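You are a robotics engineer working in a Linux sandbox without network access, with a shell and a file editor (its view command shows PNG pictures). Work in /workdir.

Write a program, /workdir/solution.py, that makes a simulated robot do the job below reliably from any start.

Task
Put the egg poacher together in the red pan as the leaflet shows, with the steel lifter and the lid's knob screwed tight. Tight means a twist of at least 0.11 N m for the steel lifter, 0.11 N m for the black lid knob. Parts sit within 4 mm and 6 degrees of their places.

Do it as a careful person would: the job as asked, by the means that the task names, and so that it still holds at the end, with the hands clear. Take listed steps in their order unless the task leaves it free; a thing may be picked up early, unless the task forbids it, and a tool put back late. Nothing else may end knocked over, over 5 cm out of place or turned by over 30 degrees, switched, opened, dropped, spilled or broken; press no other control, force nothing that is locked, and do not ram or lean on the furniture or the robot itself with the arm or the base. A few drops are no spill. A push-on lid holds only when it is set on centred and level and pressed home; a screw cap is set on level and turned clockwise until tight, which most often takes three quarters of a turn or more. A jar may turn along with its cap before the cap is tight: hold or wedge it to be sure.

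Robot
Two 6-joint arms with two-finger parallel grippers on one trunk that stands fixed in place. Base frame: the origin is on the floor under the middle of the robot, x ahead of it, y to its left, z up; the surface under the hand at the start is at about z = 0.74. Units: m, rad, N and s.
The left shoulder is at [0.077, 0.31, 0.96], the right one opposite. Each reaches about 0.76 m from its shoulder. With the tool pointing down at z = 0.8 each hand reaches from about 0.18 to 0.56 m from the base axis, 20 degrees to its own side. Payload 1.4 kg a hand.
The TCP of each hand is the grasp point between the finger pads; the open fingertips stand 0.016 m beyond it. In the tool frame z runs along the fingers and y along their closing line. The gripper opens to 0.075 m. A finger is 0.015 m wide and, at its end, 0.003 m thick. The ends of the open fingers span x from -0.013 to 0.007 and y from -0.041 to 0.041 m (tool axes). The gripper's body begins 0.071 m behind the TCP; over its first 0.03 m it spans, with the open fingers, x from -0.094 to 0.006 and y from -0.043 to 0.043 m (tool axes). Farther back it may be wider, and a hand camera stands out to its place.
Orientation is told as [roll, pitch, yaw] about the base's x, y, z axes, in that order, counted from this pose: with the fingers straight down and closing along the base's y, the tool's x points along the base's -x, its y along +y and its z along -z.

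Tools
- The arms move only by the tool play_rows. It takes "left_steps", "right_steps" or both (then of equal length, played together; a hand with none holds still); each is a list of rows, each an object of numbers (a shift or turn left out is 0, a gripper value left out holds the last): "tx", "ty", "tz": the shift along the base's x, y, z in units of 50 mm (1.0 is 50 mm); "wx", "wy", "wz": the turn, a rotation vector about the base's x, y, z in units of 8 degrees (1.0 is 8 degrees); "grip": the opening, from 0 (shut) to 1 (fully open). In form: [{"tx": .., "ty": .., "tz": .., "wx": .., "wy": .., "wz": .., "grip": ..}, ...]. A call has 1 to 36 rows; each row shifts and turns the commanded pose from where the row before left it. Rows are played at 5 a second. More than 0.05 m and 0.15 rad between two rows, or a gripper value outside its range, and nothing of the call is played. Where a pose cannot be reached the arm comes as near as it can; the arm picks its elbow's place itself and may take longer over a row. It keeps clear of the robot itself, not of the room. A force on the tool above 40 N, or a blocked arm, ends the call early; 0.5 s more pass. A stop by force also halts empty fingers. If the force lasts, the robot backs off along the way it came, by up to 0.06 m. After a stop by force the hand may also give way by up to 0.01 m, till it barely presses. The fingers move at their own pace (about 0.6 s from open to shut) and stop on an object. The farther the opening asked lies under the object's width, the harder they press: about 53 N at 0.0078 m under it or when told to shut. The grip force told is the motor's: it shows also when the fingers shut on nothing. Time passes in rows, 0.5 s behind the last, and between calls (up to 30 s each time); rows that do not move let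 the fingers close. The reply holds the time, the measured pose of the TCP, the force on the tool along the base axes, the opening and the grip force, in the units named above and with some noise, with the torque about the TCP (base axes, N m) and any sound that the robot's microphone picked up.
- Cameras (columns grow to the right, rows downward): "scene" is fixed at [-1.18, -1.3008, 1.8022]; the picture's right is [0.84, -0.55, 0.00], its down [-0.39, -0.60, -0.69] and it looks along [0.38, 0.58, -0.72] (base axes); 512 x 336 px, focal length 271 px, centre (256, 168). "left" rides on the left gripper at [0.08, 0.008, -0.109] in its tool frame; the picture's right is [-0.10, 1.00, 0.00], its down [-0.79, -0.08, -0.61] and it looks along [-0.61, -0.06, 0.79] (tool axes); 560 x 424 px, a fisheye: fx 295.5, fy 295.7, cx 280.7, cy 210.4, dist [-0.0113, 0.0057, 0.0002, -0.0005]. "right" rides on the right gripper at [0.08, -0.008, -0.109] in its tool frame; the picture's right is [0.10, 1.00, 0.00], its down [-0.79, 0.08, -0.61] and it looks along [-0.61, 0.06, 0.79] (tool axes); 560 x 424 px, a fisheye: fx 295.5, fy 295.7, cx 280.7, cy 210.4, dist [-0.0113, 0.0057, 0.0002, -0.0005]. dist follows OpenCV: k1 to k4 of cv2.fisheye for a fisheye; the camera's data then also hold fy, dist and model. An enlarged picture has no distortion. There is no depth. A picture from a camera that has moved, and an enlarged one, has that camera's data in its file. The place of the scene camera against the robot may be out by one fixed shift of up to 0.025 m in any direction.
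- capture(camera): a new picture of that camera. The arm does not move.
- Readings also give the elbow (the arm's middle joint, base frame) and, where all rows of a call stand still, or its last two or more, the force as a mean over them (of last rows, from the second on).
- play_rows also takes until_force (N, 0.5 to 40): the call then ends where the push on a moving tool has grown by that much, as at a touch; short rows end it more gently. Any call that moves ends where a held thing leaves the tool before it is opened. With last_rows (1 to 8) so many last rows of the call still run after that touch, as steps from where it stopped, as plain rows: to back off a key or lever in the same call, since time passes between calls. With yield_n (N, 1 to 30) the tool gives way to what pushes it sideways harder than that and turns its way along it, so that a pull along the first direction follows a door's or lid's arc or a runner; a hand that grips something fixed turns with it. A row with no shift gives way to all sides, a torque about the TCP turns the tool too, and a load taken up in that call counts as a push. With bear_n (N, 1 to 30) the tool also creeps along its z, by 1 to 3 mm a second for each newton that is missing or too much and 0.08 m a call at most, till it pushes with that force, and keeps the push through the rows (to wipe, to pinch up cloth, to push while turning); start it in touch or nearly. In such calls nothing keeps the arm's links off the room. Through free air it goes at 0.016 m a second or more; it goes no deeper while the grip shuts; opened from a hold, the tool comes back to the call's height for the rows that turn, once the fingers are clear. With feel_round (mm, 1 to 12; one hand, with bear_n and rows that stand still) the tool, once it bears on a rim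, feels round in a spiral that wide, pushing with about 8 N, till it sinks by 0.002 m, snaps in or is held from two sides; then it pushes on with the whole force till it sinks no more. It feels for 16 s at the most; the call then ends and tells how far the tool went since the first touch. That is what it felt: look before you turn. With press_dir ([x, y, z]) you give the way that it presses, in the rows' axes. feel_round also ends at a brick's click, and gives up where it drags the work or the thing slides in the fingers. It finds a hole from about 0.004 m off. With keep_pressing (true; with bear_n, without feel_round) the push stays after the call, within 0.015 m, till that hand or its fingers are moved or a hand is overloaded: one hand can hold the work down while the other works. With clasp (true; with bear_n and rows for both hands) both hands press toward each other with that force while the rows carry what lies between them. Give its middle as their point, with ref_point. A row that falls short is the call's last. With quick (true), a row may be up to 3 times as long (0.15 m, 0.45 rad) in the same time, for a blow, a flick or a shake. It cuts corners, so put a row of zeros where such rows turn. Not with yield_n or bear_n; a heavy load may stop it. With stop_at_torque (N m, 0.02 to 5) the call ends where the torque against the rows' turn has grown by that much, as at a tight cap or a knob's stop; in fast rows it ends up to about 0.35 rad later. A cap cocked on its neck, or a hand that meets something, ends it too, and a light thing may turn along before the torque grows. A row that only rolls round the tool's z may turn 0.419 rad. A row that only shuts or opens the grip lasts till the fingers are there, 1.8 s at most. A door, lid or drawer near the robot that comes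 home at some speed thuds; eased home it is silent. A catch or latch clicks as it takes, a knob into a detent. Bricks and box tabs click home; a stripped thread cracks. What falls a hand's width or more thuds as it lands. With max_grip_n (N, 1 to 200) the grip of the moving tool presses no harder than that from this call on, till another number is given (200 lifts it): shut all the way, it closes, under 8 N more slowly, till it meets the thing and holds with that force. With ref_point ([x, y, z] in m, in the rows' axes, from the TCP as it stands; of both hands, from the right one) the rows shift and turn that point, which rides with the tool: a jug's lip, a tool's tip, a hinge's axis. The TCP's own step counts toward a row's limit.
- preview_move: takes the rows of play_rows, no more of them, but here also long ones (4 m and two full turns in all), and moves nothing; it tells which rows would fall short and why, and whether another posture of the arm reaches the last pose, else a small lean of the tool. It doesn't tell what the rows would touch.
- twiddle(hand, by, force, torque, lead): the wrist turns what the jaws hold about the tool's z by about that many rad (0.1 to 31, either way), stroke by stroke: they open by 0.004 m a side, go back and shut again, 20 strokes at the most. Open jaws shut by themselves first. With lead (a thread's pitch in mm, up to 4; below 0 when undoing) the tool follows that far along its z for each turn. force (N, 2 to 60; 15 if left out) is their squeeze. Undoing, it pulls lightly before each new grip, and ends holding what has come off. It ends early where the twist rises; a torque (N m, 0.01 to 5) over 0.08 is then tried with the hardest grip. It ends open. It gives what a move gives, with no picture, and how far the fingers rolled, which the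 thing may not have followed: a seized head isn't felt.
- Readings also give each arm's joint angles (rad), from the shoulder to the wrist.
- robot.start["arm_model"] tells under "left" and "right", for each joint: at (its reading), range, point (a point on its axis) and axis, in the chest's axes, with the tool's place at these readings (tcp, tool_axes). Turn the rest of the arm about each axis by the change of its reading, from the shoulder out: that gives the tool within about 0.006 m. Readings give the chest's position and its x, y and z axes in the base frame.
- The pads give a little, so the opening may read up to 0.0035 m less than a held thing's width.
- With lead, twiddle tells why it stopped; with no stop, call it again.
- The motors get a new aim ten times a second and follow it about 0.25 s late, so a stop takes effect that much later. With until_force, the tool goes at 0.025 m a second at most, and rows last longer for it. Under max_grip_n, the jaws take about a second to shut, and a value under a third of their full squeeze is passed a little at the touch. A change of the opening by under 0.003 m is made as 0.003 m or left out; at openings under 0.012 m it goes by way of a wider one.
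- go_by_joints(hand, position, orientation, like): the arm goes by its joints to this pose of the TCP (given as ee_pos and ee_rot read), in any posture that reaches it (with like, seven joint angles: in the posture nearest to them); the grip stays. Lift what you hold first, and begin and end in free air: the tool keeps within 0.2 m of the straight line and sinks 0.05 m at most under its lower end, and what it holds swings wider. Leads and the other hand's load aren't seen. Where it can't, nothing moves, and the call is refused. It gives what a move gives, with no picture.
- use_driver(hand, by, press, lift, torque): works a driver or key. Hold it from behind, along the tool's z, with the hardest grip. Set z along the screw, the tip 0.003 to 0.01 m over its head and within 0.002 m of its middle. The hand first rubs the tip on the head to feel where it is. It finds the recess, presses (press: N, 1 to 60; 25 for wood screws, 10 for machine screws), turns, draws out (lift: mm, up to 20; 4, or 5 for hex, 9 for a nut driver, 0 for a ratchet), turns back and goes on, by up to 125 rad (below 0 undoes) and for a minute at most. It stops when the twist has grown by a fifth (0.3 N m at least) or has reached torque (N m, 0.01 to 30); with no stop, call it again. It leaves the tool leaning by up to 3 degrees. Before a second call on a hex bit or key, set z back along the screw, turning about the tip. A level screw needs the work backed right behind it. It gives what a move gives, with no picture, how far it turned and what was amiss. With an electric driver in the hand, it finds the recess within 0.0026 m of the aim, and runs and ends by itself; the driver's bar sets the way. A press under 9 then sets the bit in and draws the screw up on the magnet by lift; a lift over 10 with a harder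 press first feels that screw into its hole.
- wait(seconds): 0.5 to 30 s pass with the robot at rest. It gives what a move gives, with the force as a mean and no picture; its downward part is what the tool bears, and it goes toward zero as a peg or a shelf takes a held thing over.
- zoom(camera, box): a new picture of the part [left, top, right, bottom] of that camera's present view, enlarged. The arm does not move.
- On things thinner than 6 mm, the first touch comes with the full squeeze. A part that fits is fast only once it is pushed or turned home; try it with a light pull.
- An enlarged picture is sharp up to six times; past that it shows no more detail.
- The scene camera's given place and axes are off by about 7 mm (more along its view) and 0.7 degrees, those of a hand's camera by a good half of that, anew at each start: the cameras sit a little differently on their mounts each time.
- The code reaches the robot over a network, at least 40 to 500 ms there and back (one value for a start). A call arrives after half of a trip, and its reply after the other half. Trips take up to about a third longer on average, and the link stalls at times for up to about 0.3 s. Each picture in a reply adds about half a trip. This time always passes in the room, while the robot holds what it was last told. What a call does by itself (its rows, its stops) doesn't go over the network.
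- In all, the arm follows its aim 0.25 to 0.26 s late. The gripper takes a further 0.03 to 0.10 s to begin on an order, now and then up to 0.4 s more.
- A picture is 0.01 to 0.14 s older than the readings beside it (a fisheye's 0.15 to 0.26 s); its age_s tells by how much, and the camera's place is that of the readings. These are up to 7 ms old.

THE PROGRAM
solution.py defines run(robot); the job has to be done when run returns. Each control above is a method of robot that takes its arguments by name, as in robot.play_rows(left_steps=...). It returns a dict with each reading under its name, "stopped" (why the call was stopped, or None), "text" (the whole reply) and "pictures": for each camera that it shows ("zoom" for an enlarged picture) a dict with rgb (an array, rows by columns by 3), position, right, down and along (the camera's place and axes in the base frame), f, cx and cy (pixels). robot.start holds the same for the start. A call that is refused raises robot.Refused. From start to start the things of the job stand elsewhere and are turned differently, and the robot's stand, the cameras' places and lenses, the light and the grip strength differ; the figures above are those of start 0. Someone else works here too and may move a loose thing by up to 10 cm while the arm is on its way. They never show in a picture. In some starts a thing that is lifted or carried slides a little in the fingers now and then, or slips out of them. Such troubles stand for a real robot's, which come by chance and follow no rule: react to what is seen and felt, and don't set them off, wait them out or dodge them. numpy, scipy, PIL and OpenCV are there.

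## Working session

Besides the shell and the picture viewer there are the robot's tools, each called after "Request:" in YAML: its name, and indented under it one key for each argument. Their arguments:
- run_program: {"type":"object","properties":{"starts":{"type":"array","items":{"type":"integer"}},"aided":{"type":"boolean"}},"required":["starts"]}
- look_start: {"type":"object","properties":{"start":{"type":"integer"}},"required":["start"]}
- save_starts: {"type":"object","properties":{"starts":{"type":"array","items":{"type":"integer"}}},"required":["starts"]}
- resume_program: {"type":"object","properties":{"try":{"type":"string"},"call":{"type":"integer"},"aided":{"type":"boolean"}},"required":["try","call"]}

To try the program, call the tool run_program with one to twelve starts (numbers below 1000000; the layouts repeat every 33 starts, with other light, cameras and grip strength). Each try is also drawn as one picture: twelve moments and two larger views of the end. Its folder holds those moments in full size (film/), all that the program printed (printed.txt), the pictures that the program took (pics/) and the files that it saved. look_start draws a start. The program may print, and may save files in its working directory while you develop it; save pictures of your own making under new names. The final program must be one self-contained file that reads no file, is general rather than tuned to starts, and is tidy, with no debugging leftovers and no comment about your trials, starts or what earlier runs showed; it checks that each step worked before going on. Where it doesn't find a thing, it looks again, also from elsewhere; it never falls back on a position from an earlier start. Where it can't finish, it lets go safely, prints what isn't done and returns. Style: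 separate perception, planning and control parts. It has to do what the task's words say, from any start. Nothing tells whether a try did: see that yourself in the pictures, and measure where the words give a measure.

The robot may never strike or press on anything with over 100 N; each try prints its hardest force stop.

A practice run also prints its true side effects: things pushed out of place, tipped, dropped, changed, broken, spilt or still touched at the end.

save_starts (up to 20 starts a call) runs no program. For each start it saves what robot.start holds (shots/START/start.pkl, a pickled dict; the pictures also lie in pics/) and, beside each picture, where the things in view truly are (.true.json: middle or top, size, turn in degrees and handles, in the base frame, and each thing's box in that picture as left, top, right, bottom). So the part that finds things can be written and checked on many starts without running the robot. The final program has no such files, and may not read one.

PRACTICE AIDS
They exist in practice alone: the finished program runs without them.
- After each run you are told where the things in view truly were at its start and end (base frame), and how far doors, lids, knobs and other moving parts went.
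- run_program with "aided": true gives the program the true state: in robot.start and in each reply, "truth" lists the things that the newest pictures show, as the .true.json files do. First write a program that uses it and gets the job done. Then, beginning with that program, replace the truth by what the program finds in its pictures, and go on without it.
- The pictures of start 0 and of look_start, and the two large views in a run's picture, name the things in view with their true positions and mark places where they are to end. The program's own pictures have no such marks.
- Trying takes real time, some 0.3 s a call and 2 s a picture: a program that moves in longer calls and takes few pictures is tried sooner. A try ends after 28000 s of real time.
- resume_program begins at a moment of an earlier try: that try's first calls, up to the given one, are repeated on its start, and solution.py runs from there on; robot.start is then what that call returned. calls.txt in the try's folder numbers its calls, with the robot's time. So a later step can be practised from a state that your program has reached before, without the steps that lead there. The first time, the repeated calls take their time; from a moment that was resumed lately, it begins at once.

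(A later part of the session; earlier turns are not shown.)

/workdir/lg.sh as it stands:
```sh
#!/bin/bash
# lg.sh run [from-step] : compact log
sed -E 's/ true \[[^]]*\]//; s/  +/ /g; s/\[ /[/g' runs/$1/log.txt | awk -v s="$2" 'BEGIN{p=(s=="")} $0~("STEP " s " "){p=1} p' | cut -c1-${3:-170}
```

Request:
run_program:
  starts: [50,51,52,53,54,55]
  aided: true

```text
start 50: the program ran to its end; ended at 3956 s after 2183 calls; force stops 0; side effects: none; picture: runs/038_start50/film.png
truly, at the start (base frame, m): red poacher pan middle [0.557, 0.118, 0.774], turned -88.0 degrees; cup plate middle [0.568, 0.479, 0.767], turned -90.0 degrees; poaching cup middle [0.54, 0.301, 0.773], turned -136.0 degrees; poaching cup middle [0.355, 0.394, 0.769], turned -1.0 degrees; poaching cup middle [0.542, -0.051, 0.773], turned 93.0 degrees; poaching cup middle [0.364, -0.039, 0.769], turned 13.0 degrees; glass lid middle [0.46, -0.241, 0.773], turned 98.0 degrees; steel lifter middle [0.412, 0.514, 0.762], turned -11.0 degrees; black lid knob middle [0.45, -0.031, 0.767], turned 174.0 degrees; grey draining board middle [0.52, 0.431, 0.749], turned -90.0 degrees; cream draining board middle [0.527, -0.151, 0.745], turned -90.0 degrees
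truly, at the end (base frame, m): red poacher pan middle [0.594, 0.119, 0.774], turned -87.0 degrees; cup plate middle [0.595, 0.119, 0.788], turned -89.0 degrees; poaching cup middle [0.559, 0.083, 0.778], turned -134.0 degrees; poaching cup middle [0.44, 0.347, 0.773], turned 62.0 degrees; poaching cup middle [0.542, -0.051, 0.773], turned 93.0 degrees; poaching cup middle [0.629, 0.152, 0.793], turned 101.0 degrees; glass lid middle [0.46, -0.241, 0.773], turned 98.0 degrees; steel lifter middle [0.595, 0.119, 0.799], turned -127.0 degrees; black lid knob middle [0.45, -0.031, 0.767], turned 174.0 degrees; grey draining board middle [0.52, 0.431, 0.749], turned -90.0 degrees

start 51: the program ran to its end; ended at 2580 s after 1461 calls; force stops 0; side effects: none; picture: runs/038_start51/film.png
truly, at the start (base frame, m): red poacher pan middle [0.462, 0.083, 0.774], turned -84.0 degrees; cup plate middle [0.479, 0.421, 0.767], turned -92.0 degrees; poaching cup middle [0.251, 0.254, 0.767], turned 167.0 degrees; poaching cup middle [0.316, 0.452, 0.773], turned 97.0 degrees; poaching cup middle [0.463, -0.093, 0.773], turned 29.0 degrees; poaching cup middle [0.319, -0.251, 0.773], turned 176.0 degrees; glass lid middle [0.487, -0.249, 0.773], turned -90.0 degrees; steel lifter middle [0.314, 0.384, 0.761], turned 22.0 degrees; black lid knob middle [0.369, -0.1, 0.767], turned -162.0 degrees; cream draining board middle [0.441, -0.203, 0.745], turned -90.0 degrees; grey draining board middle [0.429, 0.375, 0.749], turned -92.0 degrees
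truly, at the end (base frame, m): red poacher pan middle [0.462, 0.083, 0.774], turned -85.0 degrees; cup plate middle [0.461, 0.082, 0.788], turned 5.0 degrees; poaching cup middle [0.251, 0.254, 0.767], turned 167.0 degrees; poaching cup middle [0.422, 0.114, 0.778], turned 157.0 degrees; poaching cup middle [0.463, -0.093, 0.773], turned 29.0 degrees; poaching cup middle [0.319, -0.251, 0.773], turned 176.0 degrees; glass lid middle [0.487, -0.249, 0.773], turned -90.0 degrees; steel lifter middle [0.461, 0.082, 0.799], turned -48.0 degrees; black lid knob middle [0.369, -0.1, 0.767], turned -162.0 degrees; grey draining board middle [0.429, 0.375, 0.749], turned -92.0 degrees; cream draining board middle [0.441, -0.203, 0.745], turned -90.0 degrees; napkin middle [0.626, -0.47, 0.763], its own corners [[0.633, -0.485, 0.741], [0.689, -0.551, 0.745], [0.702, -0.479, 0.771], [0.507, -0.383, 0.743]], 23% lying open

start 52: the program ran to its end; ended at 2129 s after 1167 calls; force stops 0; side effects: none; picture: runs/038_start52/film.png
truly, at the start (base frame, m): red poacher pan middle [0.484, 0.14, 0.774], turned -90.0 degrees; cup plate middle [0.46, 0.5, 0.767], turned -90.0 degrees; poaching cup middle [0.293, 0.212, 0.763], turned 27.0 degrees; poaching cup middle [0.422, 0.326, 0.773], turned 83.0 degrees; poaching cup middle [0.288, 0.009, 0.768], turned 95.0 degrees; poaching cup middle [0.418, -0.047, 0.773], turned -23.0 degrees; glass lid middle [0.485, -0.201, 0.773], turned -90.0 degrees; steel lifter middle [0.545, 0.318, 0.762], turned -76.0 degrees; black lid knob middle [0.55, -0.009, 0.767], turned 77.0 degrees; cream draining board middle [0.439, -0.155, 0.745], turned -90.0 degrees; grey draining board middle [0.413, 0.451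, 0.749], turned -90.0 degrees
truly, at the end (base frame, m): red poacher pan middle [0.483, 0.141, 0.774], turned -90.0 degrees; cup plate middle [0.484, 0.141, 0.788], turned -89.0 degrees; poaching cup middle [0.293, 0.212, 0.763], turned 27.0 degrees; poaching cup middle [0.422, 0.326, 0.773], turned 83.0 degrees; poaching cup middle [0.426, 0.146, 0.805], turned 136.0 degrees; poaching cup middle [0.418, -0.047, 0.773], turned -23.0 degrees; glass lid middle [0.485, -0.201, 0.773], turned -90.0 degrees; steel lifter middle [0.484, 0.141, 0.799], turned 171.0 degrees; black lid knob middle [0.55, -0.009, 0.767], turned 77.0 degrees; grey draining board middle [0.413, 0.451, 0.749], turned -90.0 degrees; cream draining board middle [0.439, -0.155, 0.745], turned -90.0 degrees; napkin middle [0.626, -0.42, 0.763], its own corners [[0.633, -0.435, 0.741], [0.689, -0.501, 0.745], [0.702, -0.429, 0.771], [0.507, -0.333, 0.743]], 23% lying open

start 53: the program ran to its end; ended at 2898 s after 1438 calls; force stops 0; side effects: none; picture: runs/038_start53/film.png
truly, at the start (base frame, m): red poacher pan middle [0.534, 0.09, 0.774], turned -90.0 degrees; cup plate middle [0.527, 0.448, 0.767], turned -91.0 degrees; poaching cup middle [0.39, 0.284, 0.773], turned -165.0 degrees; poaching cup middle [0.52, 0.262, 0.773], turned 149.0 degrees; poaching cup middle [0.333, 0.026, 0.763], turned -176.0 degrees; poaching cup middle [0.388, -0.27, 0.773], turned 3.0 degrees; glass lid middle [0.535, -0.251, 0.773], turned -90.0 degrees; steel lifter middle [0.609, 0.29, 0.762], turned 110.0 degrees; black lid knob middle [0.344, 0.128, 0.757], turned 14.0 degrees; cream draining board middle [0.489, -0.205, 0.745], turned -90.0 degrees; grey draining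 board middle [0.478, 0.401, 0.749], turned -91.0 degrees
truly, at the end (base frame, m): red poacher pan middle [0.53, 0.065, 0.774], turned -90.0 degrees; cup plate middle [0.53, 0.064, 0.788], turned -90.0 degrees; poaching cup middle [0.493, 0.1, 0.778], turned 136.0 degrees; poaching cup middle [0.493, 0.028, 0.778], turned -136.0 degrees; poaching cup middle [0.495, 0.098, 0.802], turned 45.0 degrees; poaching cup middle [0.388, -0.27, 0.773], turned 3.0 degrees; glass lid middle [0.526, -0.157, 0.773], turned -89.0 degrees; steel lifter middle [0.53, 0.064, 0.799], turned 128.0 degrees; black lid knob middle [0.344, 0.128, 0.757], turned 14.0 degrees; grey draining board middle [0.478, 0.401, 0.749], turned -91.0 degrees; cream draining board middle [0.489, -0.205, 0.745], turned -90.0 degrees

start 54: the program ran to its end; ended at 2675 s after 1427 calls; force stops 0; side effects: none; picture: runs/038_start54/film.png
truly, at the start (base frame, m): red poacher pan middle [0.567, -0.035, 0.774], turned -92.0 degrees; cup plate middle [0.579, 0.346, 0.767], turned -91.0 degrees; poaching cup middle [0.371, 0.023, 0.763], turned 36.0 degrees; poaching cup middle [0.464, 0.158, 0.773], turned 12.0 degrees; poaching cup middle [0.422, -0.288, 0.773], turned 3.0 degrees; poaching cup middle [0.367, -0.196, 0.767], turned 56.0 degrees; glass lid middle [0.585, -0.351, 0.773], turned -90.0 degrees; steel lifter middle [0.423, 0.256, 0.762], turned -126.0 degrees; black lid knob middle [0.482, -0.194, 0.767], turned -96.0 degrees; cream draining board middle [0.539, -0.305, 0.745], turned -90.0 degrees; grey draining board middle [0.53, 0.299, 0.749], turned -91.0 degrees
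truly, at the end (base frame, m): red poacher pan middle [0.572, -0.034, 0.774], turned -92.0 degrees; cup plate middle [0.571, -0.033, 0.788], turned -2.0 degrees; poaching cup middle [0.536, -0.065, 0.793], turned -24.0 degrees; poaching cup middle [0.464, 0.158, 0.773], turned 12.0 degrees; poaching cup middle [0.422, -0.288, 0.773], turned 3.0 degrees; poaching cup middle [0.367, -0.196, 0.767], turned 56.0 degrees; glass lid middle [0.585, -0.351, 0.773], turned -90.0 degrees; steel lifter middle [0.571, -0.033, 0.799], turned 119.0 degrees; black lid knob middle [0.482, -0.194, 0.767], turned -96.0 degrees; grey draining board middle [0.53, 0.299, 0.749], turned -91.0 degrees; cream draining board middle [0.539, -0.305, 0.745], turned -90.0 degrees

start 55: the program ran to its end; ended at 3448 s after 2122 calls; force stops 0; side effects: none; picture: runs/038_start55/film.png
truly, at the start (base frame, m): red poacher pan middle [0.417, 0.033, 0.774], turned -93.0 degrees; cup plate middle [0.437, 0.383, 0.767], turned -90.0 degrees; poaching cup middle [0.359, 0.188, 0.773], turned -4.0 degrees; poaching cup middle [0.27, 0.339, 0.773], turned 44.0 degrees; poaching cup middle [0.413, -0.16, 0.773], turned 7.0 degrees; poaching cup middle [0.228, -0.249, 0.769], turned -15.0 degrees; glass lid middle [0.439, -0.306, 0.773], turned -89.0 degrees; steel lifter middle [0.479, 0.253, 0.762], turned 24.0 degrees; black lid knob middle [0.238, 0.001, 0.757], turned 156.0 degrees; cream draining board middle [0.393, -0.261, 0.745], turned -89.0 degrees; grey draining board middle [0.389, 0.335, 0.749], turned -90.0 degrees; leaflet middle [0.68, 0.064, 0.873], turned -94.0 degrees
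truly, at the end (base frame, m): red poacher pan middle [0.446, 0.011, 0.774], turned -100.0 degrees; cup plate middle [0.446, 0.012, 0.788], turned 170.0 degrees; poaching cup middle [0.475, -0.029, 0.778], turned -53.0 degrees; poaching cup middle [0.405, -0.016, 0.778], turned -143.0 degrees; poaching cup middle [0.488, 0.042, 0.778], turned 36.0 degrees; poaching cup middle [0.417, 0.053, 0.778], turned 124.0 degrees; glass lid middle [0.445, 0.012, 0.824], turned -17.0 degrees; steel lifter middle [0.446, 0.012, 0.799], turned 111.0 degrees; black lid knob middle [0.445, 0.012, 0.848], turned -65.0 degrees; grey draining board middle [0.389, 0.335, 0.749], turned -90.0 degrees; cream draining board middle [0.393, -0.261, 0.745], turned -89.0 degrees; napkin middle [0.576, -0.52, 0.763], its own corners [[0.583, -0.535, 0.741], [0.639, -0.601, 0.745], [0.652, -0.529, 0.771], [0.457, -0.433, 0.743]], 23% lying open
```

```bash
cd /workdir; for r in 50 51 52; do echo "=== $r"; ./lg.sh 038_start$r | grep -E "STEP|Mishap|PICK|search|refind|DRAG|LET GO|Not done|EXC|placing|STOPPED" | cut -c1-125 | awk '/STEP/{printf "\n"} {print}' | grep -v "^$" | awk 'NR>13' | head -90; done
```

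```text
=== 50
 #23 refind steel lifter s0.67 [0.42, 0.52, 0.762] y164 t91 y-11 t91 err [8.5 6.3 0. ]
[44 102s] STEP 1 put the cup plate into the pan m0 cpu 93 mem 392
[44 102s] PICK cup plate [0.576, 0.484, 0.766] y1 t1 cost 1.2
 #27 refind cup plate s0.87 [0.577, 0.484, 0.769] y0 t0 y-90 t0 err [9. 4.9 1.6]
 placing goal [0.568, 0.123, 0.779] tilt 0 q [-0.35 0.95 1.19 0.63 -0.11 -0.37]
Mishap: TEST DROP cup plate [1. 33. 0.].
[66 134s] STEP 2 put the cup plate into the pan m1 cpu 95 mem 392
 search cup plate s0.98 [0.566, 0.157, 0.817] y3 t1 0 cpu 133
 search steel lifter s0.57 [0.409, 0.522, 0.767] y-120 t57 7 cpu 172
 #54 refind steel lifter s0.69 [0.42, 0.522, 0.762] y175 t91 y-11 t91 err [8.2 7.9 -0.3]
[115 243s] PICK cup plate [0.566, 0.157, 0.817] y3 t1 cost 0.8
 #57 refind cup plate s0.84 [0.566, 0.156, 0.817] y3 t0 y-88 t0 err [9.4 4.4 1.4]
 placing goal [0.566, 0.123, 0.783] tilt 0 q [-0.33 0.91 1.24 0.58 0. -0.11]
 placing goal [0.566, 0.123, 0.783] tilt 0 q [-0.33 0.91 1.24 0.58 0. -0.11]
[179 316s] STEP 3 set the steel lifter on its stud m0 cpu 179 mem 402
[179 316s] PICK steel lifter [0.42, 0.522, 0.762] y175 t91 cost 24.6
 #70 refind steel lifter s0.62 [0.419, 0.522, 0.763] y172 t92 y-11 t91 err [7.2 8.4 1.3]
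 placing stop [0.464, 0.346, 0.75] tilt 0 q [-0.26 0.71 2.15 0.05 -0.69 1.74]
 placing stop [0.464, 0.346, 0.75] tilt 0 q [-0.26 0.71 2.15 0.05 -0.69 1.74]
[219 379s] PICK steel lifter [0.464, 0.346, 0.767] y49 t0 cost 0.9
 #77 refind steel lifter s0.61 [0.464, 0.347, 0.768] y49 t0 y-122 t0 err [10. 6.3 0.5]
 placing goal [0.568, 0.123, 0.79] tilt 0 q [-0.33 0.92 1.17 0.65 0.04 -0.03]
Mishap: TEST DROP steel lifter [-8. 18. -0.].
[246 417s] STEP 4 set the steel lifter on its stud m1 cpu 195 mem 402
 search steel lifter s0.50 [0.617, 0.076, 0.79] y-30 t138 7 cpu 232
 #103 refind steel lifter s0.35 [0.617, 0.076, 0.79] y-30 t138 y-156 t0 err [66.1 -62.2 -9. ]
 #104 refind steel lifter s0.29 [0.397, -0.017, 0.751] y37 t74 
 #105 refind steel lifter s0.36 [0.553, 0.022, 0.749] y3 t91 
 #106 refind steel lifter s0.24 [0.388, -0.091, 0.748] y1 t95 
 #107 refind steel lifter s0.20 [0.514, 0.526, 0.758] y-146 t78 
 #108 refind steel lifter s0.30 [0.505, 0.451, 0.77] y-180 t172 
 #109 refind steel lifter s0.35 [0.606, 0.024, 0.758] y87 t97 
Mishap: the steel lifter isn't to be seen.
[310 582s] STEP 5 set the steel lifter on its stud m2 cpu 252 mem 418
 search steel lifter s0.57 [0.575, 0.141, 0.8] y150 t134 7 cpu 291
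 #134 refind steel lifter s0.69 [0.562, 0.143, 0.801] y150 t0 y-156 t0 err [11.3 5.1 1.5]
[358 695s] PICK steel lifter [0.562, 0.143, 0.801] y150 t0 cost 3.8
 #137 refind steel lifter s0.76 [0.562, 0.143, 0.801] y150 t0 y-156 t0 err [10.5 4.9 1.5]
 placing goal [0.566, 0.122, 0.791] tilt 0 q [-0.33 0.93 1.15 0.67 0.03 -0.03]
 placing goal [0.566, 0.122, 0.791] tilt 0 q [-0.33 0.93 1.15 0.67 0.03 -0.03]
[423 770s] STEP 6 screw the steel lifter tight m0 cpu 303 mem 424
[603 1113s] STEP 7 square the cup plate in the pan m0 cpu 307 mem 424
[605 1117s] STEP 8 put a cup in m0 cpu 308 mem 424
[605 1117s] PICK cup [0.376, -0.037, 0.767] y15 t24 cost 16.5
 #164 refind cup s0.80 [0.376, -0.04, 0.77] y12 t25 y13 t25 err [11.9 -0.9 0.9]
 placing goal [0.605, 0.155, 0.756] tilt 0 q [-0.4 1.18 0.85 0.98 -0.35 1.96]
Mishap: TEST DROP cup [-26. -22. 0.].
[625 1158s] STEP 9 put a cup in m1 cpu 320 mem 424
 search cup s0.63 [0.6, 0.15, 0.798] y26 t161 3 cpu 351
 #191 refind cup s0.60 [0.606, 0.15, 0.793] y151 t69 y111 t69 err [12.2 3.6 -0.4]
[673 1271s] PICK cup [0.606, 0.15, 0.793] y151 t69 cost inf
Mishap: there is no way to take the cup.
[673 1271s] STEP 10 put a cup in m2 cpu 358 mem 451
 search cup s0.72 [0.556, 0.313, 0.766] y149 t8 3 cpu 381
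 #216 refind cup s0.62 [0.55, 0.306, 0.774] y-136 t0 y-136 t0 err [10.3 5. 1.2]
[721 1378s] PICK cup [0.363, 0.4, 0.768] y1 t21 cost 28.0
 #219 refind cup s0.84 [0.365, 0.399, 0.769] y-1 t22 y-1 t22 err [11. 5. 1.]
 placing goal fall [0.606, 0.154, 0.756] tilt 0 q [-0.32 0.96 1.2 0.49 -0.29 -0.52]
 placing goal fall [0.606, 0.154, 0.756] tilt 0 q [-0.32 0.96 1.2 0.49 -0.29 -0.52]
 placing stop [0.434, 0.327, 0.77] tilt 68 q [0.38 0.41 2.29 0.05 0.31 -1. ]
[757 1444s] PICK cup [0.432, 0.348, 0.779] y95 t68 cost 15.0
 #228 refind cup s0.00 [0.432, 0.348, 0.779] y95 t68 y117 t0 err [3. 45. 5.5]
Mishap: the cup isn't where it was seen.
[760 1447s] STEP 11 put a cup in m3 cpu 422 mem 451
 search cup s0.93 [0.438, 0.308, 0.772] y117 t0 0 cpu 432
[806 1546s] PICK cup [0.438, 0.308, 0.772] y117 t0 cost 13.9
 #254 refind cup s0.83 [0.439, 0.309, 0.774] y118 t1 y117 t0 err [10.5 5.6 0.7]
 placing goal [0.605, 0.154, 0.756] tilt 0 q [-0.4 1.21 0.79 1.03 -0.36 1.95]
 placing goal [0.605, 0.154, 0.756] tilt 0 q [-0.4 1.21 0.79 1.03 -0.36 1.95]
 placing stop [0.444, 0.338, 0.75] tilt 0 q [0.4 0.92 1.52 1.04 0.64 -1.17]
[859 1635s] PICK cup [0.444, 0.338, 0.773] y-85 t0 cost 14.3
 #264 refind cup s0.77 [0.444, 0.337, 0.774] y-91 t1 y-90 t0 err [9. 2.6 1.3]
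 placing stop [0.422, 0.358, 0.75] tilt 0 q [0.34 0.9 1.42 1.19 0.36 -0.77]
 placing stop [0.422, 0.358, 0.75] tilt 0 q [0.34 0.9 1.42 1.19 0.36 -0.77]
[914 1698s] PICK cup [0.422, 0.358, 0.773] y-111 t0 cost 14.0
 #271 refind cup s0.81 [0.42, 0.358, 0.774] y-113 t1 y-112 t0 err [8.9 4.6 1. ]
 placing goal [0.606, 0.152, 0.755] tilt 0 q [-0.41 1.26 0.68 1.1 -0.37 1.9 ]
 placing goal [0.606, 0.152, 0.755] tilt 0 q [-0.41 1.26 0.68 1.1 -0.37 1.9 ]
 placing stop [0.422, 0.358, 0.75] tilt 0 q [0.4 1.05 1.27 1.36 0.49 -0.77]
[952 1755s] PICK cup [0.422, 0.358, 0.773] y-111 t0 cost 14.0
 #281 refind cup s0.82 [0.42, 0.356, 0.774] y-115 t1 y-114 t0 err [9. 3.3 1.2]
 placing goal [0.608, 0.15, 0.755] tilt 0 q [-0.4 1.2 0.8 1.02 -0.35 1.95]
 placing goal [0.608, 0.15, 0.755] tilt 0 q [-0.4 1.2 0.8 1.02 -0.35 1.95]
 placing stop [0.422, 0.358, 0.75] tilt 0 q [0.4 1.03 1.29 1.34 0.48 -0.75]
[1012 1834s] PICK cup [0.422, 0.358, 0.773] y-111 t0 cost 14.0
 #291 refind cup s0.83 [0.421, 0.356, 0.774] y-116 t0 y-115 t0 err [8.8 3. 1. ]
 placing goal [0.607, 0.151, 0.755] tilt 0 q [-0.41 1.22 0.75 1.06 -0.36 1.93]
 placing goal [0.607, 0.151, 0.755] tilt 0 q [-0.41 1.22 0.75 1.06 -0.36 1.93]
 placing stop [0.422, 0.358, 0.75] tilt 0 q [0.4 0.99 1.35 1.27 0.49 -0.74]
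[1055 1898s] PICK cup [0.422, 0.358, 0.773] y-111 t0 cost 14.0
=== 51
 #23 refind steel lifter s0.71 [0.317, 0.384, 0.76] y-117 t80 y22 t81 err [3. -0.3 -1. ]
[44 103s] STEP 1 put the cup plate into the pan m0 cpu 93 mem 401
[44 103s] PICK cup plate [0.481, 0.421, 0.766] y-2 t1 cost 0.4
 #27 refind cup plate s0.90 [0.481, 0.421, 0.766] y-3 t0 y-92 t0 err [2.4 -0.2 -0.6]
 placing goal [0.465, 0.083, 0.78] tilt 0 q [-0.5 0.87 1.27 0.84 -0.08 -0.34]
Mishap: TEST DROP cup plate [1. 11. 0.].
[72 139s] STEP 2 put the cup plate into the pan m1 cpu 95 mem 401
 search cup plate s0.94 [0.467, 0.092, 0.807] y-83 t29 0 cpu 133
 search steel lifter s0.70 [0.317, 0.383, 0.761] y-110 t86 7 cpu 173
 #54 refind steel lifter s0.71 [0.316, 0.383, 0.761] y-112 t80 y22 t81 err [2.1 -0.7 -1.4]
[121 250s] PICK cup plate [0.467, 0.092, 0.807] y-83 t29 cost 1.2
 #57 refind cup plate s0.78 [0.467, 0.092, 0.809] y-83 t29 y-82 t29 err [3.2 -0.8 0.1]
 placing goal [0.467, 0.082, 0.778] tilt 0 q [-0.44 0.75 1.52 0.65 0.34 0.97]
 placing goal [0.467, 0.082, 0.778] tilt 0 q [-0.44 0.75 1.52 0.65 0.34 0.97]
[177 318s] STEP 3 set the steel lifter on its stud m0 cpu 181 mem 416
[177 318s] PICK steel lifter [0.316, 0.383, 0.761] y-112 t80 cost 20.8
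 #70 refind steel lifter s0.74 [0.316, 0.386, 0.761] y-112 t81 y22 t81 err [2. 2. -1.1]
 placing stop [0.352, 0.34, 0.75] tilt 0 q [-0.26 0.97 1.58 1.19 -0.54 0.6 ]
 placing stop [0.352, 0.34, 0.75] tilt 0 q [-0.26 0.97 1.58 1.19 -0.54 0.6 ]
[213 373s] PICK steel lifter [0.352, 0.34, 0.767] y121 t0 cost 0.3
 #77 refind steel lifter s0.64 [0.352, 0.34, 0.766] y121 t2 y-68 t0 err [2.1 1.6 -0.7]
 placing goal [0.465, 0.082, 0.79] tilt 0 q [-0.51 0.79 1.36 0.75 -0.01 0.08]
Mishap: TEST DROP steel lifter [-2. 5. -0.].
[228 397s] STEP 4 set the steel lifter on its stud m1 cpu 192 mem 416
 search steel lifter s0.59 [0.269, 0.254, 0.752] y167 t61 7 cpu 229
 #103 refind steel lifter s0.35 [0.269, 0.254, 0.752] y167 t61 y-173 t91 err [-187. 139.2 -41.9]
 #104 refind steel lifter s0.28 [0.413, 0.459, 0.763] y-0 t4 y-173 t91 err [-42.6 344. -30.7]
 #105 refind steel lifter s0.28 [0.409, 0.391, 0.765] y-0 t11 y-173 t91 err [-46.8 275.5 -28.6]
 #106 refind steel lifter s0.25 [0.502, -0.036, 0.747] y173 t89 y-173 t91 err [46.2 -151. -47.5]
 #107 refind steel lifter s0.31 [0.559, 0.454, 0.745] y18 t92 y-173 t91 err [103. 339. -48.9]
 #108 refind steel lifter s0.29 [0.556, 0.378, 0.75] y15 t102 y-173 t91 err [100.1 262.8 -43.6]
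 #109 refind steel lifter s0.31 [0.435, -0.038, 0.753] y158 t81 y-173 t91 err [-20.8 -152.5 -41.5]
Mishap: the steel lifter isn't to be seen.
[291 542s] STEP 5 set the steel lifter on its stud m2 cpu 239 mem 420
 search steel lifter s0.53 [0.442, 0.043, 0.781] y144 t68 7 cpu 273
 #133 refind steel lifter s0.36 [0.442, 0.043, 0.781] y144 t68 y-173 t91 err [-14.3 -72.4 -12.7]
 #134 refind steel lifter s0.32 [0.555, 0.454, 0.753] y19 t97 y-173 t91 err [98.8 338.6 -41.3]
 #135 refind steel lifter s0.31 [0.289, 0.247, 0.762] y-88 t79 y-173 t91 err [-167.3 131.6 -32. ]
 #136 refind steel lifter s0.29 [0.413, 0.459, 0.762] y-0 t2 y-173 t91 err [-43.2 344.5 -31.9]
 #137 refind steel lifter s0.29 [0.554, 0.38, 0.749] y-0 t91 y-173 t91 err [98.1 264.8 -44.7]
 #138 refind steel lifter s0.30 [0.412, 0.393, 0.763] y0 t10 y-173 t91 err [-43.7 277.8 -31.1]
 #139 refind steel lifter s0.22 [0.532, -0.039, 0.766] y0 t13 y-173 t91 err [76.4 -153.7 -27.8]
[352 698s] PICK cup plate [0.464, 0.083, 0.789] y-85 t0 cost 13.6
 #142 refind cup plate s0.79 [0.464, 0.082, 0.788] y-85 t1 y-85 t0 err [2.8 -0.6 0.4]
 placing goal [0.388, 0.624, 0.74] tilt 0 q [0.73 1.02 1.17 0.88 0. 0.53]
 placing goal [0.388, 0.624, 0.74] tilt 0 q [0.73 1.02 1.17 0.88 0. 0.53]
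 search steel lifter s0.63 [0.27, 0.25, 0.752] y163 t72 7 cpu 337
 #169 refind steel lifter s0.33 [0.27, 0.25, 0.752] y163 t72 y-95 t81 err [-207.6 107.7 -2.9]
 #171 refind steel lifter s0.73 [0.482, 0.139, 0.753] y155 t82 y-95 t81 err [3.6 -2.7 -2.4]
[443 870s] PICK steel lifter [0.482, 0.139, 0.753] y155 t82 cost 68.4
 #174 refind steel lifter s0.70 [0.482, 0.142, 0.754] y152 t81 y-95 t81 err [4. -0.4 -1.3]
 placing goal [0.536, 0.271, 0.762] tilt 90 q [-0.04 1.03 1.1 1. -0.07 -1.09]
 placing goal [0.536, 0.271, 0.762] tilt 90 q [-0.04 1.03 1.1 1. -0.07 -1.09]
[491 933s] STEP 6 put the cup plate into the pan m0 cpu 348 mem 439
[491 933s] PICK cup plate [0.387, 0.624, 0.748] y-3 t1 cost 0.6
 #182 refind cup plate s0.82 [0.388, 0.625, 0.748] y-4 t0 y-3 t0 err [1.7 1.9 -0.2]
Mishap: the cup plate isn't where it was expected.
[496 941s] STEP 7 put the cup plate into the pan m1 cpu 351 mem 439
 search cup plate s0.85 [0.439, 0.635, 0.748] y-3 t1 0 cpu 384
 search steel lifter s0.70 [0.523, 0.257, 0.764] y-16 t94 7 cpu 410
 #208 refind steel lifter s0.79 [0.524, 0.257, 0.762] y-24 t91 y156 t91 err [3.3 -0.7 -0.2]
[544 1051s] PICK cup plate [0.439, 0.635, 0.748] y-3 t1 cost 1.0
 #211 refind cup plate s0.83 [0.439, 0.637, 0.748] y-3 t0 y-3 t0 err [1.1 1.3 0.2]
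 placing goal [0.465, 0.083, 0.783] tilt 0 q [-0.53 0.72 1.55 0.58 -0.23 -0.61]
 placing goal [0.465, 0.083, 0.783] tilt 0 q [-0.53 0.72 1.55 0.58 -0.23 -0.61]
 placing goal [0.466, 0.083, 0.782] tilt 0 q [-0.53 0.72 1.55 0.58 -0.23 -0.61]
 placing goal [0.466, 0.083, 0.782] tilt 0 q [-0.53 0.72 1.55 0.58 -0.23 -0.61]
[651 1171s] STEP 8 set the steel lifter on its stud m0 cpu 415 mem 447
[651 1171s] PICK steel lifter [0.524, 0.257, 0.762] y-24 t91 cost 32.7
 #229 refind steel lifter s0.70 [0.525, 0.259, 0.762] y-24 t91 y156 t91 err [3.8 1.1 -0.1]
 placing stop [0.515, 0.279, 0.762] tilt 90 q [-0.05 0.99 1.17 1. -0.04 -0.14]
 placing stop [0.515, 0.279, 0.762] tilt 90 q [-0.05 0.99 1.17 1. -0.04 -0.14]
[691 1222s] PICK steel lifter [0.498, 0.278, 0.762] y-86 t90 cost 17.6
 #236 refind steel lifter s0.64 [0.495, 0.282, 0.76] y-82 t91 y96 t91 err [0.4 1. -1.5]
 placing stop [0.352, 0.338, 0.75] tilt 0 q [-0.24 0.99 1.55 1.19 -0.48 0.58]
 placing stop [0.352, 0.338, 0.75] tilt 0 q [-0.24 0.99 1.55 1.19 -0.48 0.58]
[729 1271s] PICK steel lifter [0.352, 0.338, 0.767] y145 t0 cost 0.3
 #243 refind steel lifter s0.61 [0.35, 0.338, 0.766] y145 t2 y-17 t0 err [2.5 0.7 -0.9]
 placing goal [0.465, 0.084, 0.789] tilt 0 q [-0.5 0.79 1.35 0.76 -0. 0.08]
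 placing goal [0.465, 0.084, 0.789] tilt 0 q [-0.5 0.79 1.35 0.76 -0. 0.08]
[777 1325s] STEP 9 screw the steel lifter tight m0 cpu 428 mem 447
[942 1648s] STEP 10 square the cup plate in the pan m0 cpu 432 mem 447
[944 1652s] STEP 11 put a cup in m0 cpu 434 mem 447
[944 1652s] PICK cup [0.318, 0.453, 0.773] y96 t2 cost 5.1
 #269 refind cup s0.85 [0.317, 0.454, 0.773] y97 t0 y97 t0 err [1.4 2. -0.4]
 placing goal [0.425, 0.114, 0.754] tilt 0 q [-0.51 0.84 1.37 1.03 -0.05 0.19]
Mishap: TEST DROP cup [-6. 24. 0.].
[967 1698s] STEP 12 put a cup in m1 cpu 447 mem 447
 search cup s0.81 [0.424, 0.114, 0.792] y-112 t173 0 cpu 466
Mishap: the cup isn't where it was expected.
=== 52
 #22 refind steel lifter s0.31 [0.268, 0.318, 0.751] y3 t24 y-76 t91 err [-277.1 -0.3 -10.5]
 #24 refind steel lifter s0.58 [0.54, 0.324, 0.762] y5 t89 y-76 t91 err [-5.4 5.6 -0. ]
[46 109s] STEP 1 put the cup plate into the pan m0 cpu 91 mem 409
[46 109s] PICK cup plate [0.452, 0.505, 0.766] y0 t0 cost 0.1
 #28 refind cup plate s0.88 [0.453, 0.507, 0.768] y1 t1 y-90 t0 err [-7. 6.7 1.3]
[64 134s] STOPPED stopped in row 8 (left hand): the held thing left the tool; the commanded pose is now the measured one
Mishap: stopped in row 8 (left hand): the held thing left the tool; the commanded pose is now the measured one.
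[64 134s] STEP 2 put the cup plate into the pan m1 cpu 94 mem 409
 search cup plate s1.01 [0.451, 0.506, 0.765] y1 t0 0 cpu 104
 search steel lifter s0.53 [0.519, 0.317, 0.763] y-120 t65 7 cpu 141
 #54 refind steel lifter s0.63 [0.537, 0.322, 0.763] y-170 t92 y-157 t91 err [-6.1 5. 0.7]
[112 245s] PICK cup plate [0.451, 0.506, 0.765] y1 t0 cost 0.1
 #57 refind cup plate s0.89 [0.451, 0.507, 0.768] y1 t1 y-90 t0 err [-7.9 7. 1.4]
[126 267s] STOPPED stopped in row 6 (left hand): the held thing left the tool; the commanded pose is now the measured one
Mishap: stopped in row 6 (left hand): the held thing left the tool; the commanded pose is now the measured one.
[126 267s] STEP 3 put the cup plate into the pan m2 cpu 146 mem 409
 search cup plate s1.01 [0.449, 0.505, 0.767] y0 t1 0 cpu 158
 search steel lifter s0.51 [0.519, 0.319, 0.763] y-120 t65 7 cpu 195
 #83 refind steel lifter s0.63 [0.537, 0.322, 0.763] y-171 t92 y-152 t92 err [-6.1 5.3 1.3]
[174 375s] PICK cup plate [0.449, 0.505, 0.767] y0 t1 cost 2.2
 #86 refind cup plate s0.88 [0.45, 0.507, 0.768] y1 t1 y-90 t0 err [-8. 7.8 1.2]
 placing goal [0.477, 0.145, 0.782] tilt 0 q [-0.32 0.88 1.26 0.89 -0.02 -0.6 ]
Mishap: TEST DROP cup plate [-5. 59. 0.].
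[204 415s] STEP 4 put the cup plate into the pan m3 cpu 199 mem 409
 search cup plate s0.96 [0.471, 0.205, 0.817] y0 t1 0 cpu 238
 search steel lifter s0.56 [0.576, 0.269, 0.753] y117 t80 7 cpu 272
 #112 refind steel lifter s0.43 [0.576, 0.269, 0.753] y117 t80 y-152 t92 err [33.4 -47.6 -9.1]
 #113 refind steel lifter s0.45 [0.548, 0.311, 0.748] y126 t86 y-152 t92 err [4.6 -6.2 -14.2]
 #114 refind steel lifter s0.28 [0.268, 0.318, 0.752] y1 t21 y-152 t92 err [-275.4 0.9 -9.9]
 #115 refind steel lifter s0.27 [0.526, 0.544, 0.75] y-4 t90 y-152 t92 err [-17. 226.6 -12.3]
 #117 refind steel lifter s0.66 [0.537, 0.322, 0.764] y-173 t92 y-152 t92 err [-6.2 5.3 2. ]
[261 544s] PICK cup plate [0.471, 0.205, 0.817] y0 t1 cost 2.0
 #121 refind cup plate s0.87 [0.472, 0.204, 0.817] y-0 t0 y-90 t0 err [-6. 4.1 0.8]
 placing goal [0.477, 0.143, 0.781] tilt 0 q [-0.35 0.91 1.21 0.9 0.02 -0.1 ]
 placing goal [0.477, 0.143, 0.781] tilt 0 q [-0.35 0.91 1.21 0.9 0.02 -0.1 ]
[311 600s] STEP 5 set the steel lifter on its stud m0 cpu 282 mem 440
[311 600s] PICK steel lifter [0.537, 0.321, 0.763] y-172 t92 cost 37.8
 #134 refind steel lifter s0.62 [0.537, 0.325, 0.764] y-171 t92 y-152 t92 err [-6.2 8.4 1.5]
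 placing stop [0.528, 0.358, 0.762] tilt 90 q [0.13 0.94 1.27 0.79 0.01 -0.14]
 placing stop [0.528, 0.358, 0.762] tilt 90 q [0.13 0.94 1.27 0.79 0.01 -0.14]
[361 668s] PICK steel lifter [0.512, 0.354, 0.762] y104 t90 cost 22.5
 #141 refind steel lifter s0.66 [0.51, 0.354, 0.764] y100 t92 y113 t91 err [-7.5 5.5 1.8]
 placing stop [0.368, 0.384, 0.75] tilt 0 q [0.77 0.66 2.2 0.36 0.71 -1.41]
 placing stop [0.368, 0.384, 0.75] tilt 0 q [0.77 0.66 2.2 0.36 0.71 -1.41]
[416 737s] PICK steel lifter [0.368, 0.384, 0.767] y-72 t0 cost 0.3
 #148 refind steel lifter s0.63 [0.37, 0.381, 0.768] y-72 t0 y135 t0 err [-6.2 4.3 1. ]
 placing goal [0.478, 0.145, 0.79] tilt 0 q [-0.35 0.72 1.49 0.64 0.03 -0.02]
Mishap: TEST DROP steel lifter [-4. 9. -0.].
[441 775s] STEP 6 set the steel lifter on its stud m1 cpu 300 mem 440
 search steel lifter s0.65 [0.475, 0.156, 0.8] y-155 t2 7 cpu 332
 #175 refind steel lifter s0.66 [0.475, 0.155, 0.801] y-155 t0 y137 t0 err [-6.6 3. 2. ]
[489 888s] PICK steel lifter [0.475, 0.155, 0.801] y-155 t0 cost 0.4
 #178 refind steel lifter s0.63 [0.476, 0.156, 0.801] y-155 t0 y137 t0 err [-6. 4.5 1.9]
 placing goal [0.478, 0.143, 0.791] tilt 0 q [-0.35 0.71 1.51 0.62 0.05 -0.02]
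 placing goal [0.478, 0.143, 0.791] tilt 0 q [-0.35 0.71 1.51 0.62 0.05 -0.02]
[546 954s] STEP 7 screw the steel lifter tight m0 cpu 342 mem 440
[702 1266s] STEP 8 square the cup plate in the pan m0 cpu 346 mem 440
[717 1291s] STEP 9 put a cup in m0 cpu 350 mem 448
[717 1291s] PICK cup [0.282, 0.012, 0.769] y94 t20 cost 4.4
 #208 refind cup s0.82 [0.28, 0.011, 0.768] y95 t18 y95 t19 err [-7.6 1.5 0.3]
 placing goal [0.442, 0.18, 0.755] tilt 0 q [-0.35 0.87 1.33 1.07 -0.04 0.41]
Mishap: TEST DROP cup [-28. -28. 0.].
[736 1331s] STEP 10 put a cup in m1 cpu 364 mem 448
 search cup s0.79 [0.419, 0.15, 0.811] y-77 t164 0 cpu 382
[782 1407s] PICK cup [0.419, 0.15, 0.811] y-77 t164 cost 58.5
 #236 refind cup s0.82 [0.419, 0.149, 0.817] y1 t179 y136 t0 err [-7.1 2.9 12.5]
Mishap: there is no way to take the cup.
[785 1430s] STEP 11 put a cup in m2 cpu 388 mem 448
[831 1514s] PICK cup [0.419, 0.15, 0.817] y1 t178 cost inf
Mishap: there is no way to take the cup.
[831 1514s] STEP 12 put a cup in m3 cpu 397 mem 448
[873 1587s] PICK cup [0.419, 0.15, 0.817] y1 t178 cost inf
Mishap: there is no way to take the cup.
[873 1587s] STEP 13 put a cup in m4 cpu 406 mem 448
[915 1664s] PICK cup [0.419, 0.151, 0.818] y1 t177 cost inf
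Mishap: there is no way to take the cup.
[915 1664s] STEP 14 put a cup in m5 cpu 417 mem 448
[957 1743s] PICK cup [0.418, 0.149, 0.817] y1 t179 cost inf
Mishap: there is no way to take the cup.
[957 1743s] STEP 15 put a cup in m6 cpu 427 mem 448
[999 1819s] PICK cup [0.419, 0.15, 0.817] y1 t179 cost inf
Mishap: there is no way to take the cup.
[999 1819s] STEP 16 put a cup in m7 cpu 437 mem 448
[1041 1898s] PICK cup [0.419, 0.15, 0.817] y0 t178 cost inf
Mishap: there is no way to take the cup.
[1041 1898s] STEP 17 put a cup in m8 cpu 447 mem 448
[1083 1972s] PICK cup [0.42, 0.15, 0.816] y0 t179 cost inf
Mishap: there is no way to take the cup.
[1083 1972s] STEP 18 put a cup in m9 cpu 456 mem 448
[1125 2050s] PICK cup [0.42, 0.15, 0.816] y0 t178 cost inf
```

```bash
cd /workdir && cat > st.sh <<'EOF'
#!/bin/bash
# st.sh run from-step [lines]
./lg.sh $1 $2 | grep -E "STEP|Mishap|PICK|search|refind|DRAG|LET GO|Not done|EXC|STOPPED" | grep -vE "refind steel lifter s0\.[0-3]|search steel" | sed -E 's/ cpu.*//; s/ err .*//' | cut -c1-110 | head -${3:-30}
EOF
chmod +x st.sh; echo 51; ./lg.sh 038_start51 12 | head -24 | cut -c1-150; echo 53;  ./st.sh 038_start53 1 70; echo 54; ./st.sh 038_start54 4 40
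```

```text
51
[967 1698s] STEP 12 put a cup in m1 cpu 447 mem 447
 search cup s0.81 [0.424, 0.114, 0.792] y-112 t173 0 cpu 466
 refit pan 5 0.8
 refit glass lid 5 0.67
 refit cup 5 0.68
 refit cup 5 0.72
 refit cup 5 0.75
 refit lid knob 5 0.77
 look_at cup left [0.422, 0.118, 0.87] q [-0.48 0.75 1.24 1.16 -0.03 0.03]
 #295 fit cup plate s0.73 moved [0.7 -1.9 0.6 -0.2 -0.4 -0.9] y4.6 t0.4 y5 t0 err [4. -0.9 -0.3]
 #296 fit cup s0.44 moved [1.6 -1.4 -3.3 1.8 -1.4 -1.4] y-113.2 t174.9 y157 t0 err [3.7 -0.8 11.1]
Mishap: the cup isn't where it was expected.
[1016 1798s] STEP 13 put a cup in m2 cpu 472 mem 463
 refit pan 5 0.74
 refit glass lid 5 0.69
 refit cup 5 0.69
 refit cup 5 0.68
 refit cup 5 0.71
 refit cup 5 0.66
 refit lid knob 5 0.79
 look_at cup left [0.424, 0.116, 0.866] q [-0.46 0.76 1.23 1.16 -0.03 -0.22]
 #320 fit cup plate s0.75 moved [-0.9 -2.6 0.3 0.4 -0.6 0.9] y5.6 t0.7 y5 t0 err [3.3 -1.3 -0.7]
 #321 fit cup s0.50 moved [0.7 -1.3 -0.3 1.9 -0.7 -0.6] y-112.1 t176.7 y157 t0 err [3.6 -1.2 10.3]
 MISFIT cup [1.3 0.7 57.1 174.4 44.2 -5.3]
53
[59 146s] STEP 1 put the cup plate into the pan m0
Mishap: the steel lifter isn't to be seen.
[59 146s] STEP 2 put the cup plate into the pan m1
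 search glass lid s0.89 [0.533, -0.142, 0.772] y-0 t1 0
 #61 refind steel lifter s0.48 [0.402, 0.282, 0.745] y-161 t84 y110 t91
Mishap: the steel lifter isn't to be seen.
[121 297s] STEP 3 put the cup plate into the pan m2
 #86 refind steel lifter s0.74 [0.603, 0.305, 0.763] y-158 t91 y110 t91
[169 408s] PICK cup plate [0.516, 0.463, 0.767] y1 t1 cost 1.4
 #89 refind cup plate s0.87 [0.517, 0.464, 0.768] y1 t0 y-91 t0
Mishap: TEST DROP cup plate [-1. 25. 0.].
[189 440s] STEP 4 put the cup plate into the pan m3
 search cup plate s0.93 [0.537, 0.126, 0.815] y-88 t20 0
 #117 refind steel lifter s0.74 [0.602, 0.308, 0.763] y-68 t91 y-169 t91
[240 562s] PICK cup plate [0.537, 0.126, 0.815] y-88 t20 cost 3.2
 #120 refind cup plate s0.82 [0.537, 0.128, 0.817] y-88 t20 y-89 t20
[300 636s] STEP 5 set the steel lifter on its stud m0
[300 636s] PICK steel lifter [0.602, 0.308, 0.763] y-68 t91 cost 22.1
 #133 refind steel lifter s0.68 [0.603, 0.306, 0.764] y-68 t92 y-169 t91
[360 721s] PICK steel lifter [0.43, 0.372, 0.767] y-41 t0 cost 0.5
 #140 refind steel lifter s0.64 [0.431, 0.373, 0.767] y-41 t2 y127 t0
Mishap: TEST DROP steel lifter [-6. 14. -0.].
[386 760s] STEP 6 set the steel lifter on its stud m1
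Mishap: the steel lifter isn't to be seen.
[448 930s] STEP 7 set the steel lifter on its stud m2
 #197 refind steel lifter s0.71 [0.531, 0.121, 0.799] y155 t0 y91 t0
[496 1046s] PICK steel lifter [0.531, 0.121, 0.799] y155 t0 cost 0.9
 #200 refind steel lifter s0.72 [0.532, 0.122, 0.8] y155 t0 y91 t0
[549 1113s] STEP 8 screw the steel lifter tight m0
[733 1474s] STEP 9 square the cup plate in the pan m0
[755 1507s] STEP 10 put a cup in m0
[755 1507s] PICK cup [0.385, 0.294, 0.773] y-163 t0 cost 4.1
 #231 refind cup s0.82 [0.385, 0.295, 0.773] y-163 t0 y-165 t0
Mishap: TEST DROP cup [-8. 9. 0.].
[778 1550s] STEP 11 put a cup in m1
 search cup s0.69 [0.486, 0.142, 0.794] y-165 t149 2
 #258 refind cup s0.65 [0.491, 0.144, 0.782] y138 t112 y136 t0
[826 1654s] PICK cup [0.491, 0.144, 0.782] y138 t112 cost inf
Mishap: there is no way to take the cup.
[826 1654s] STEP 12 put a cup in m2
[872 1757s] PICK cup [0.491, 0.144, 0.782] y138 t112 cost inf
Mishap: there is no way to take the cup.
[872 1757s] STEP 13 put a cup in m3
 search cup s0.62 [0.488, 0.142, 0.8] y142 t94 1
 #306 refind cup s0.84 [0.498, 0.139, 0.777] y137 t0 y136 t0
[919 1867s] STEP 14 put a cup in m0
[919 1867s] PICK cup [0.516, 0.276, 0.773] y151 t1 cost 6.2
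 #312 refind cup s0.85 [0.517, 0.277, 0.773] y150 t0 y149 t0
[977 1948s] STEP 15 put a cup in m0
[977 1948s] PICK cup [0.335, 0.034, 0.762] y-175 t1 cost 7.5
 #325 refind cup s0.80 [0.335, 0.032, 0.762] y-175 t1 y-176 t0
Mishap: TEST DROP cup [-42. -19. 0.].
[992 1980s] STEP 16 put a cup in m1
 search cup s0.83 [0.498, 0.138, 0.803] y-31 t141 0
[1038 2064s] PICK cup [0.498, 0.138, 0.803] y-31 t141 cost inf
Mishap: there is no way to take the cup.
[1038 2064s] STEP 17 put a cup in m2
[1080 2156s] PICK cup [0.499, 0.139, 0.802] y-31 t141 cost inf
Mishap: there is no way to take the cup.
[1080 2156s] STEP 18 put a cup in m3
 search cup s0.80 [0.495, 0.14, 0.815] y149 t166 0
[1122 2236s] PICK cup [0.495, 0.14, 0.815] y149 t166 cost inf
Mishap: there is no way to take the cup.
[1122 2236s] STEP 19 put a cup in m4
 search cup s0.79 [0.483, 0.143, 0.823] y-130 t138 0
 DRAGGED [1.1 2.9 0.2 0.2 0.1 0.3] F [-1. 0.5 0.1]
Mishap: the steel lifter isn't where it was expected.
[1182 2373s] STEP 20 put a cup in m5
 search cup s0.81 [0.497, 0.116, 0.806] y-158 t127 0
[1228 2456s] PICK cup [0.497, 0.116, 0.806] y-158 t127 cost inf
54
[214 410s] STEP 4 set the steel lifter on its stud m1
 #105 refind steel lifter s0.69 [0.411, 0.259, 0.76] y55 t91 y-45 t91
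[262 527s] PICK steel lifter [0.411, 0.259, 0.76] y55 t91 cost 20.9
 #108 refind steel lifter s0.70 [0.412, 0.26, 0.763] y55 t91 y-45 t91
[303 588s] PICK steel lifter [0.58, 0.188, 0.767] y-22 t0 cost 3.2
 #115 refind steel lifter s0.72 [0.58, 0.187, 0.767] y-22 t0 y148 t0
Mishap: TEST DROP steel lifter [2. 39. -0.].
[335 628s] STEP 5 set the steel lifter on its stud m2
 #142 refind steel lifter s0.43 [0.613, 0.019, 0.79] y12 t126 y97 t81
[398 792s] PICK cup plate [0.561, -0.025, 0.79] y-1 t0 cost 15.9
 #150 refind cup plate s0.81 [0.56, -0.028, 0.788] y-0 t0 y-92 t0
Mishap: something is in the way of the cup plate.
[443 859s] STEP 6 put the cup plate into the pan m3
 LET GO
 #179 refind steel lifter s0.71 [0.585, 0.005, 0.754] y-16 t81 y97 t81
[496 983s] PICK steel lifter [0.585, 0.005, 0.754] y-16 t81 cost 74.3
 #182 refind steel lifter s0.75 [0.586, 0.009, 0.754] y-16 t80 y97 t81
[542 1053s] STEP 7 put the cup plate into the pan m0
[542 1053s] PICK cup plate [0.478, 0.555, 0.749] y76 t0 cost 3.0
 #190 refind cup plate s0.82 [0.479, 0.557, 0.75] y76 t0 y-15 t0
[585 1113s] STEP 8 set the steel lifter on its stud m0
[585 1113s] PICK steel lifter [0.564, -0.204, 0.762] y-22 t90 cost 42.5
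 #203 refind steel lifter s0.67 [0.567, -0.202, 0.763] y-24 t91 y155 t91
[637 1190s] PICK steel lifter [0.472, -0.524, 0.752] y139 t90 cost 19.5
 #210 refind steel lifter s0.69 [0.475, -0.526, 0.753] y137 t91 y-44 t91
[677 1244s] PICK steel lifter [0.578, -0.196, 0.767] y-40 t0 cost 1.9
 #217 refind steel lifter s0.66 [0.578, -0.197, 0.768] y-40 t0 y114 t0
[729 1304s] STEP 9 screw the steel lifter tight m0
[949 1708s] STEP 10 square the cup plate in the pan m0
[969 1738s] STEP 11 put a cup in m0
[969 1738s] PICK cup [0.364, 0.026, 0.764] y35 t1 cost 24.3
 #250 refind cup s0.85 [0.363, 0.03, 0.761] y37 t0 y36 t0
Mishap: TEST DROP cup [-39. 13. 0.].
[989 1779s] STEP 12 put a cup in m1
 search cup s0.80 [0.531, -0.058, 0.796] y-77 t161 0
Mishap: the cup isn't where it was expected.
[1038 1890s] STEP 13 put a cup in m2
 search cup s0.79 [0.527, -0.06, 0.8] y129 t149 0
[1084 1970s] PICK cup [0.527, -0.06, 0.8] y129 t149 cost inf
Mishap: there is no way to take the cup.
```

```bash
cd /workdir && for d in runs/03[0-8]_*; do [ -f $d/log.txt ] && awk -v d=${d#runs/} '/PICK/{w=$4" "$5; ph="lift"} /picked/{ph="picked"} /placing/{ph=$2 (ph=="goal"||ph=="goal2"?"2":"")} /approached/{if(ph~/goal|stop/)ph=ph"-app"} /STOPPED.*left the tool|has slipped/{r=$0; sub(/.*row /,"",r); sub(/ .*/,"",r); printf "%s[%s r%s] ",w,ph,r; n++} END{if(n)print " <-",d}' $d/log.txt; done | sed -E 's/ \[0\.[0-9]+,//g'; ls -d runs/03[0-8]_* | wc -l
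```

```text
steel lifter[stop r6]  <- 030_start6
steel lifter[stop r13]  <- 031_start6
cup[goal r6]  <- 032_start17
cup[goal r6]  <- 032_start21
cup plate[goal r10]  <- 032_start28
cup[lift r7]  <- 033_start16
steel lifter[stop r25] steel lifter[goal r14] steel lifter[lift r7] steel lifter[goal r4] steel lifter[goal r7]  <- 033_start22
steel lifter[goal r11] cup[lift r7] cup[stop r15] cup[goal r9]  <- 033_start26
steel lifter[stop r12]  <- 033_start27
steel lifter[stop r5] cup[lift r7]  <- 034_start27
steel lifter[stop r21] steel lifter[stop r14]  <- 035_start29
steel lifter[stop r6]  <- 035_start31
cup[lift r7] cup[lift r9] cup[lift r6]  <- 036_start22
cup[goal r11] cup[lift r9]  <- 036_start26
glass lid[goal r8]  <- 036_start27
cup plate[goal r5] steel lifter[stop r12]  <- 036_start29
steel lifter[stop r21] cup[goal r7]  <- 036_start48
lid knob[stop r10]  <- 036_start49
cup plate[lift r8] cup plate[lift r6]  <- 038_start52
steel lifter[stop r23] steel lifter[stop r17] cup[goal r13] glass lid[goal2 r7]  <- 038_start55
52
```

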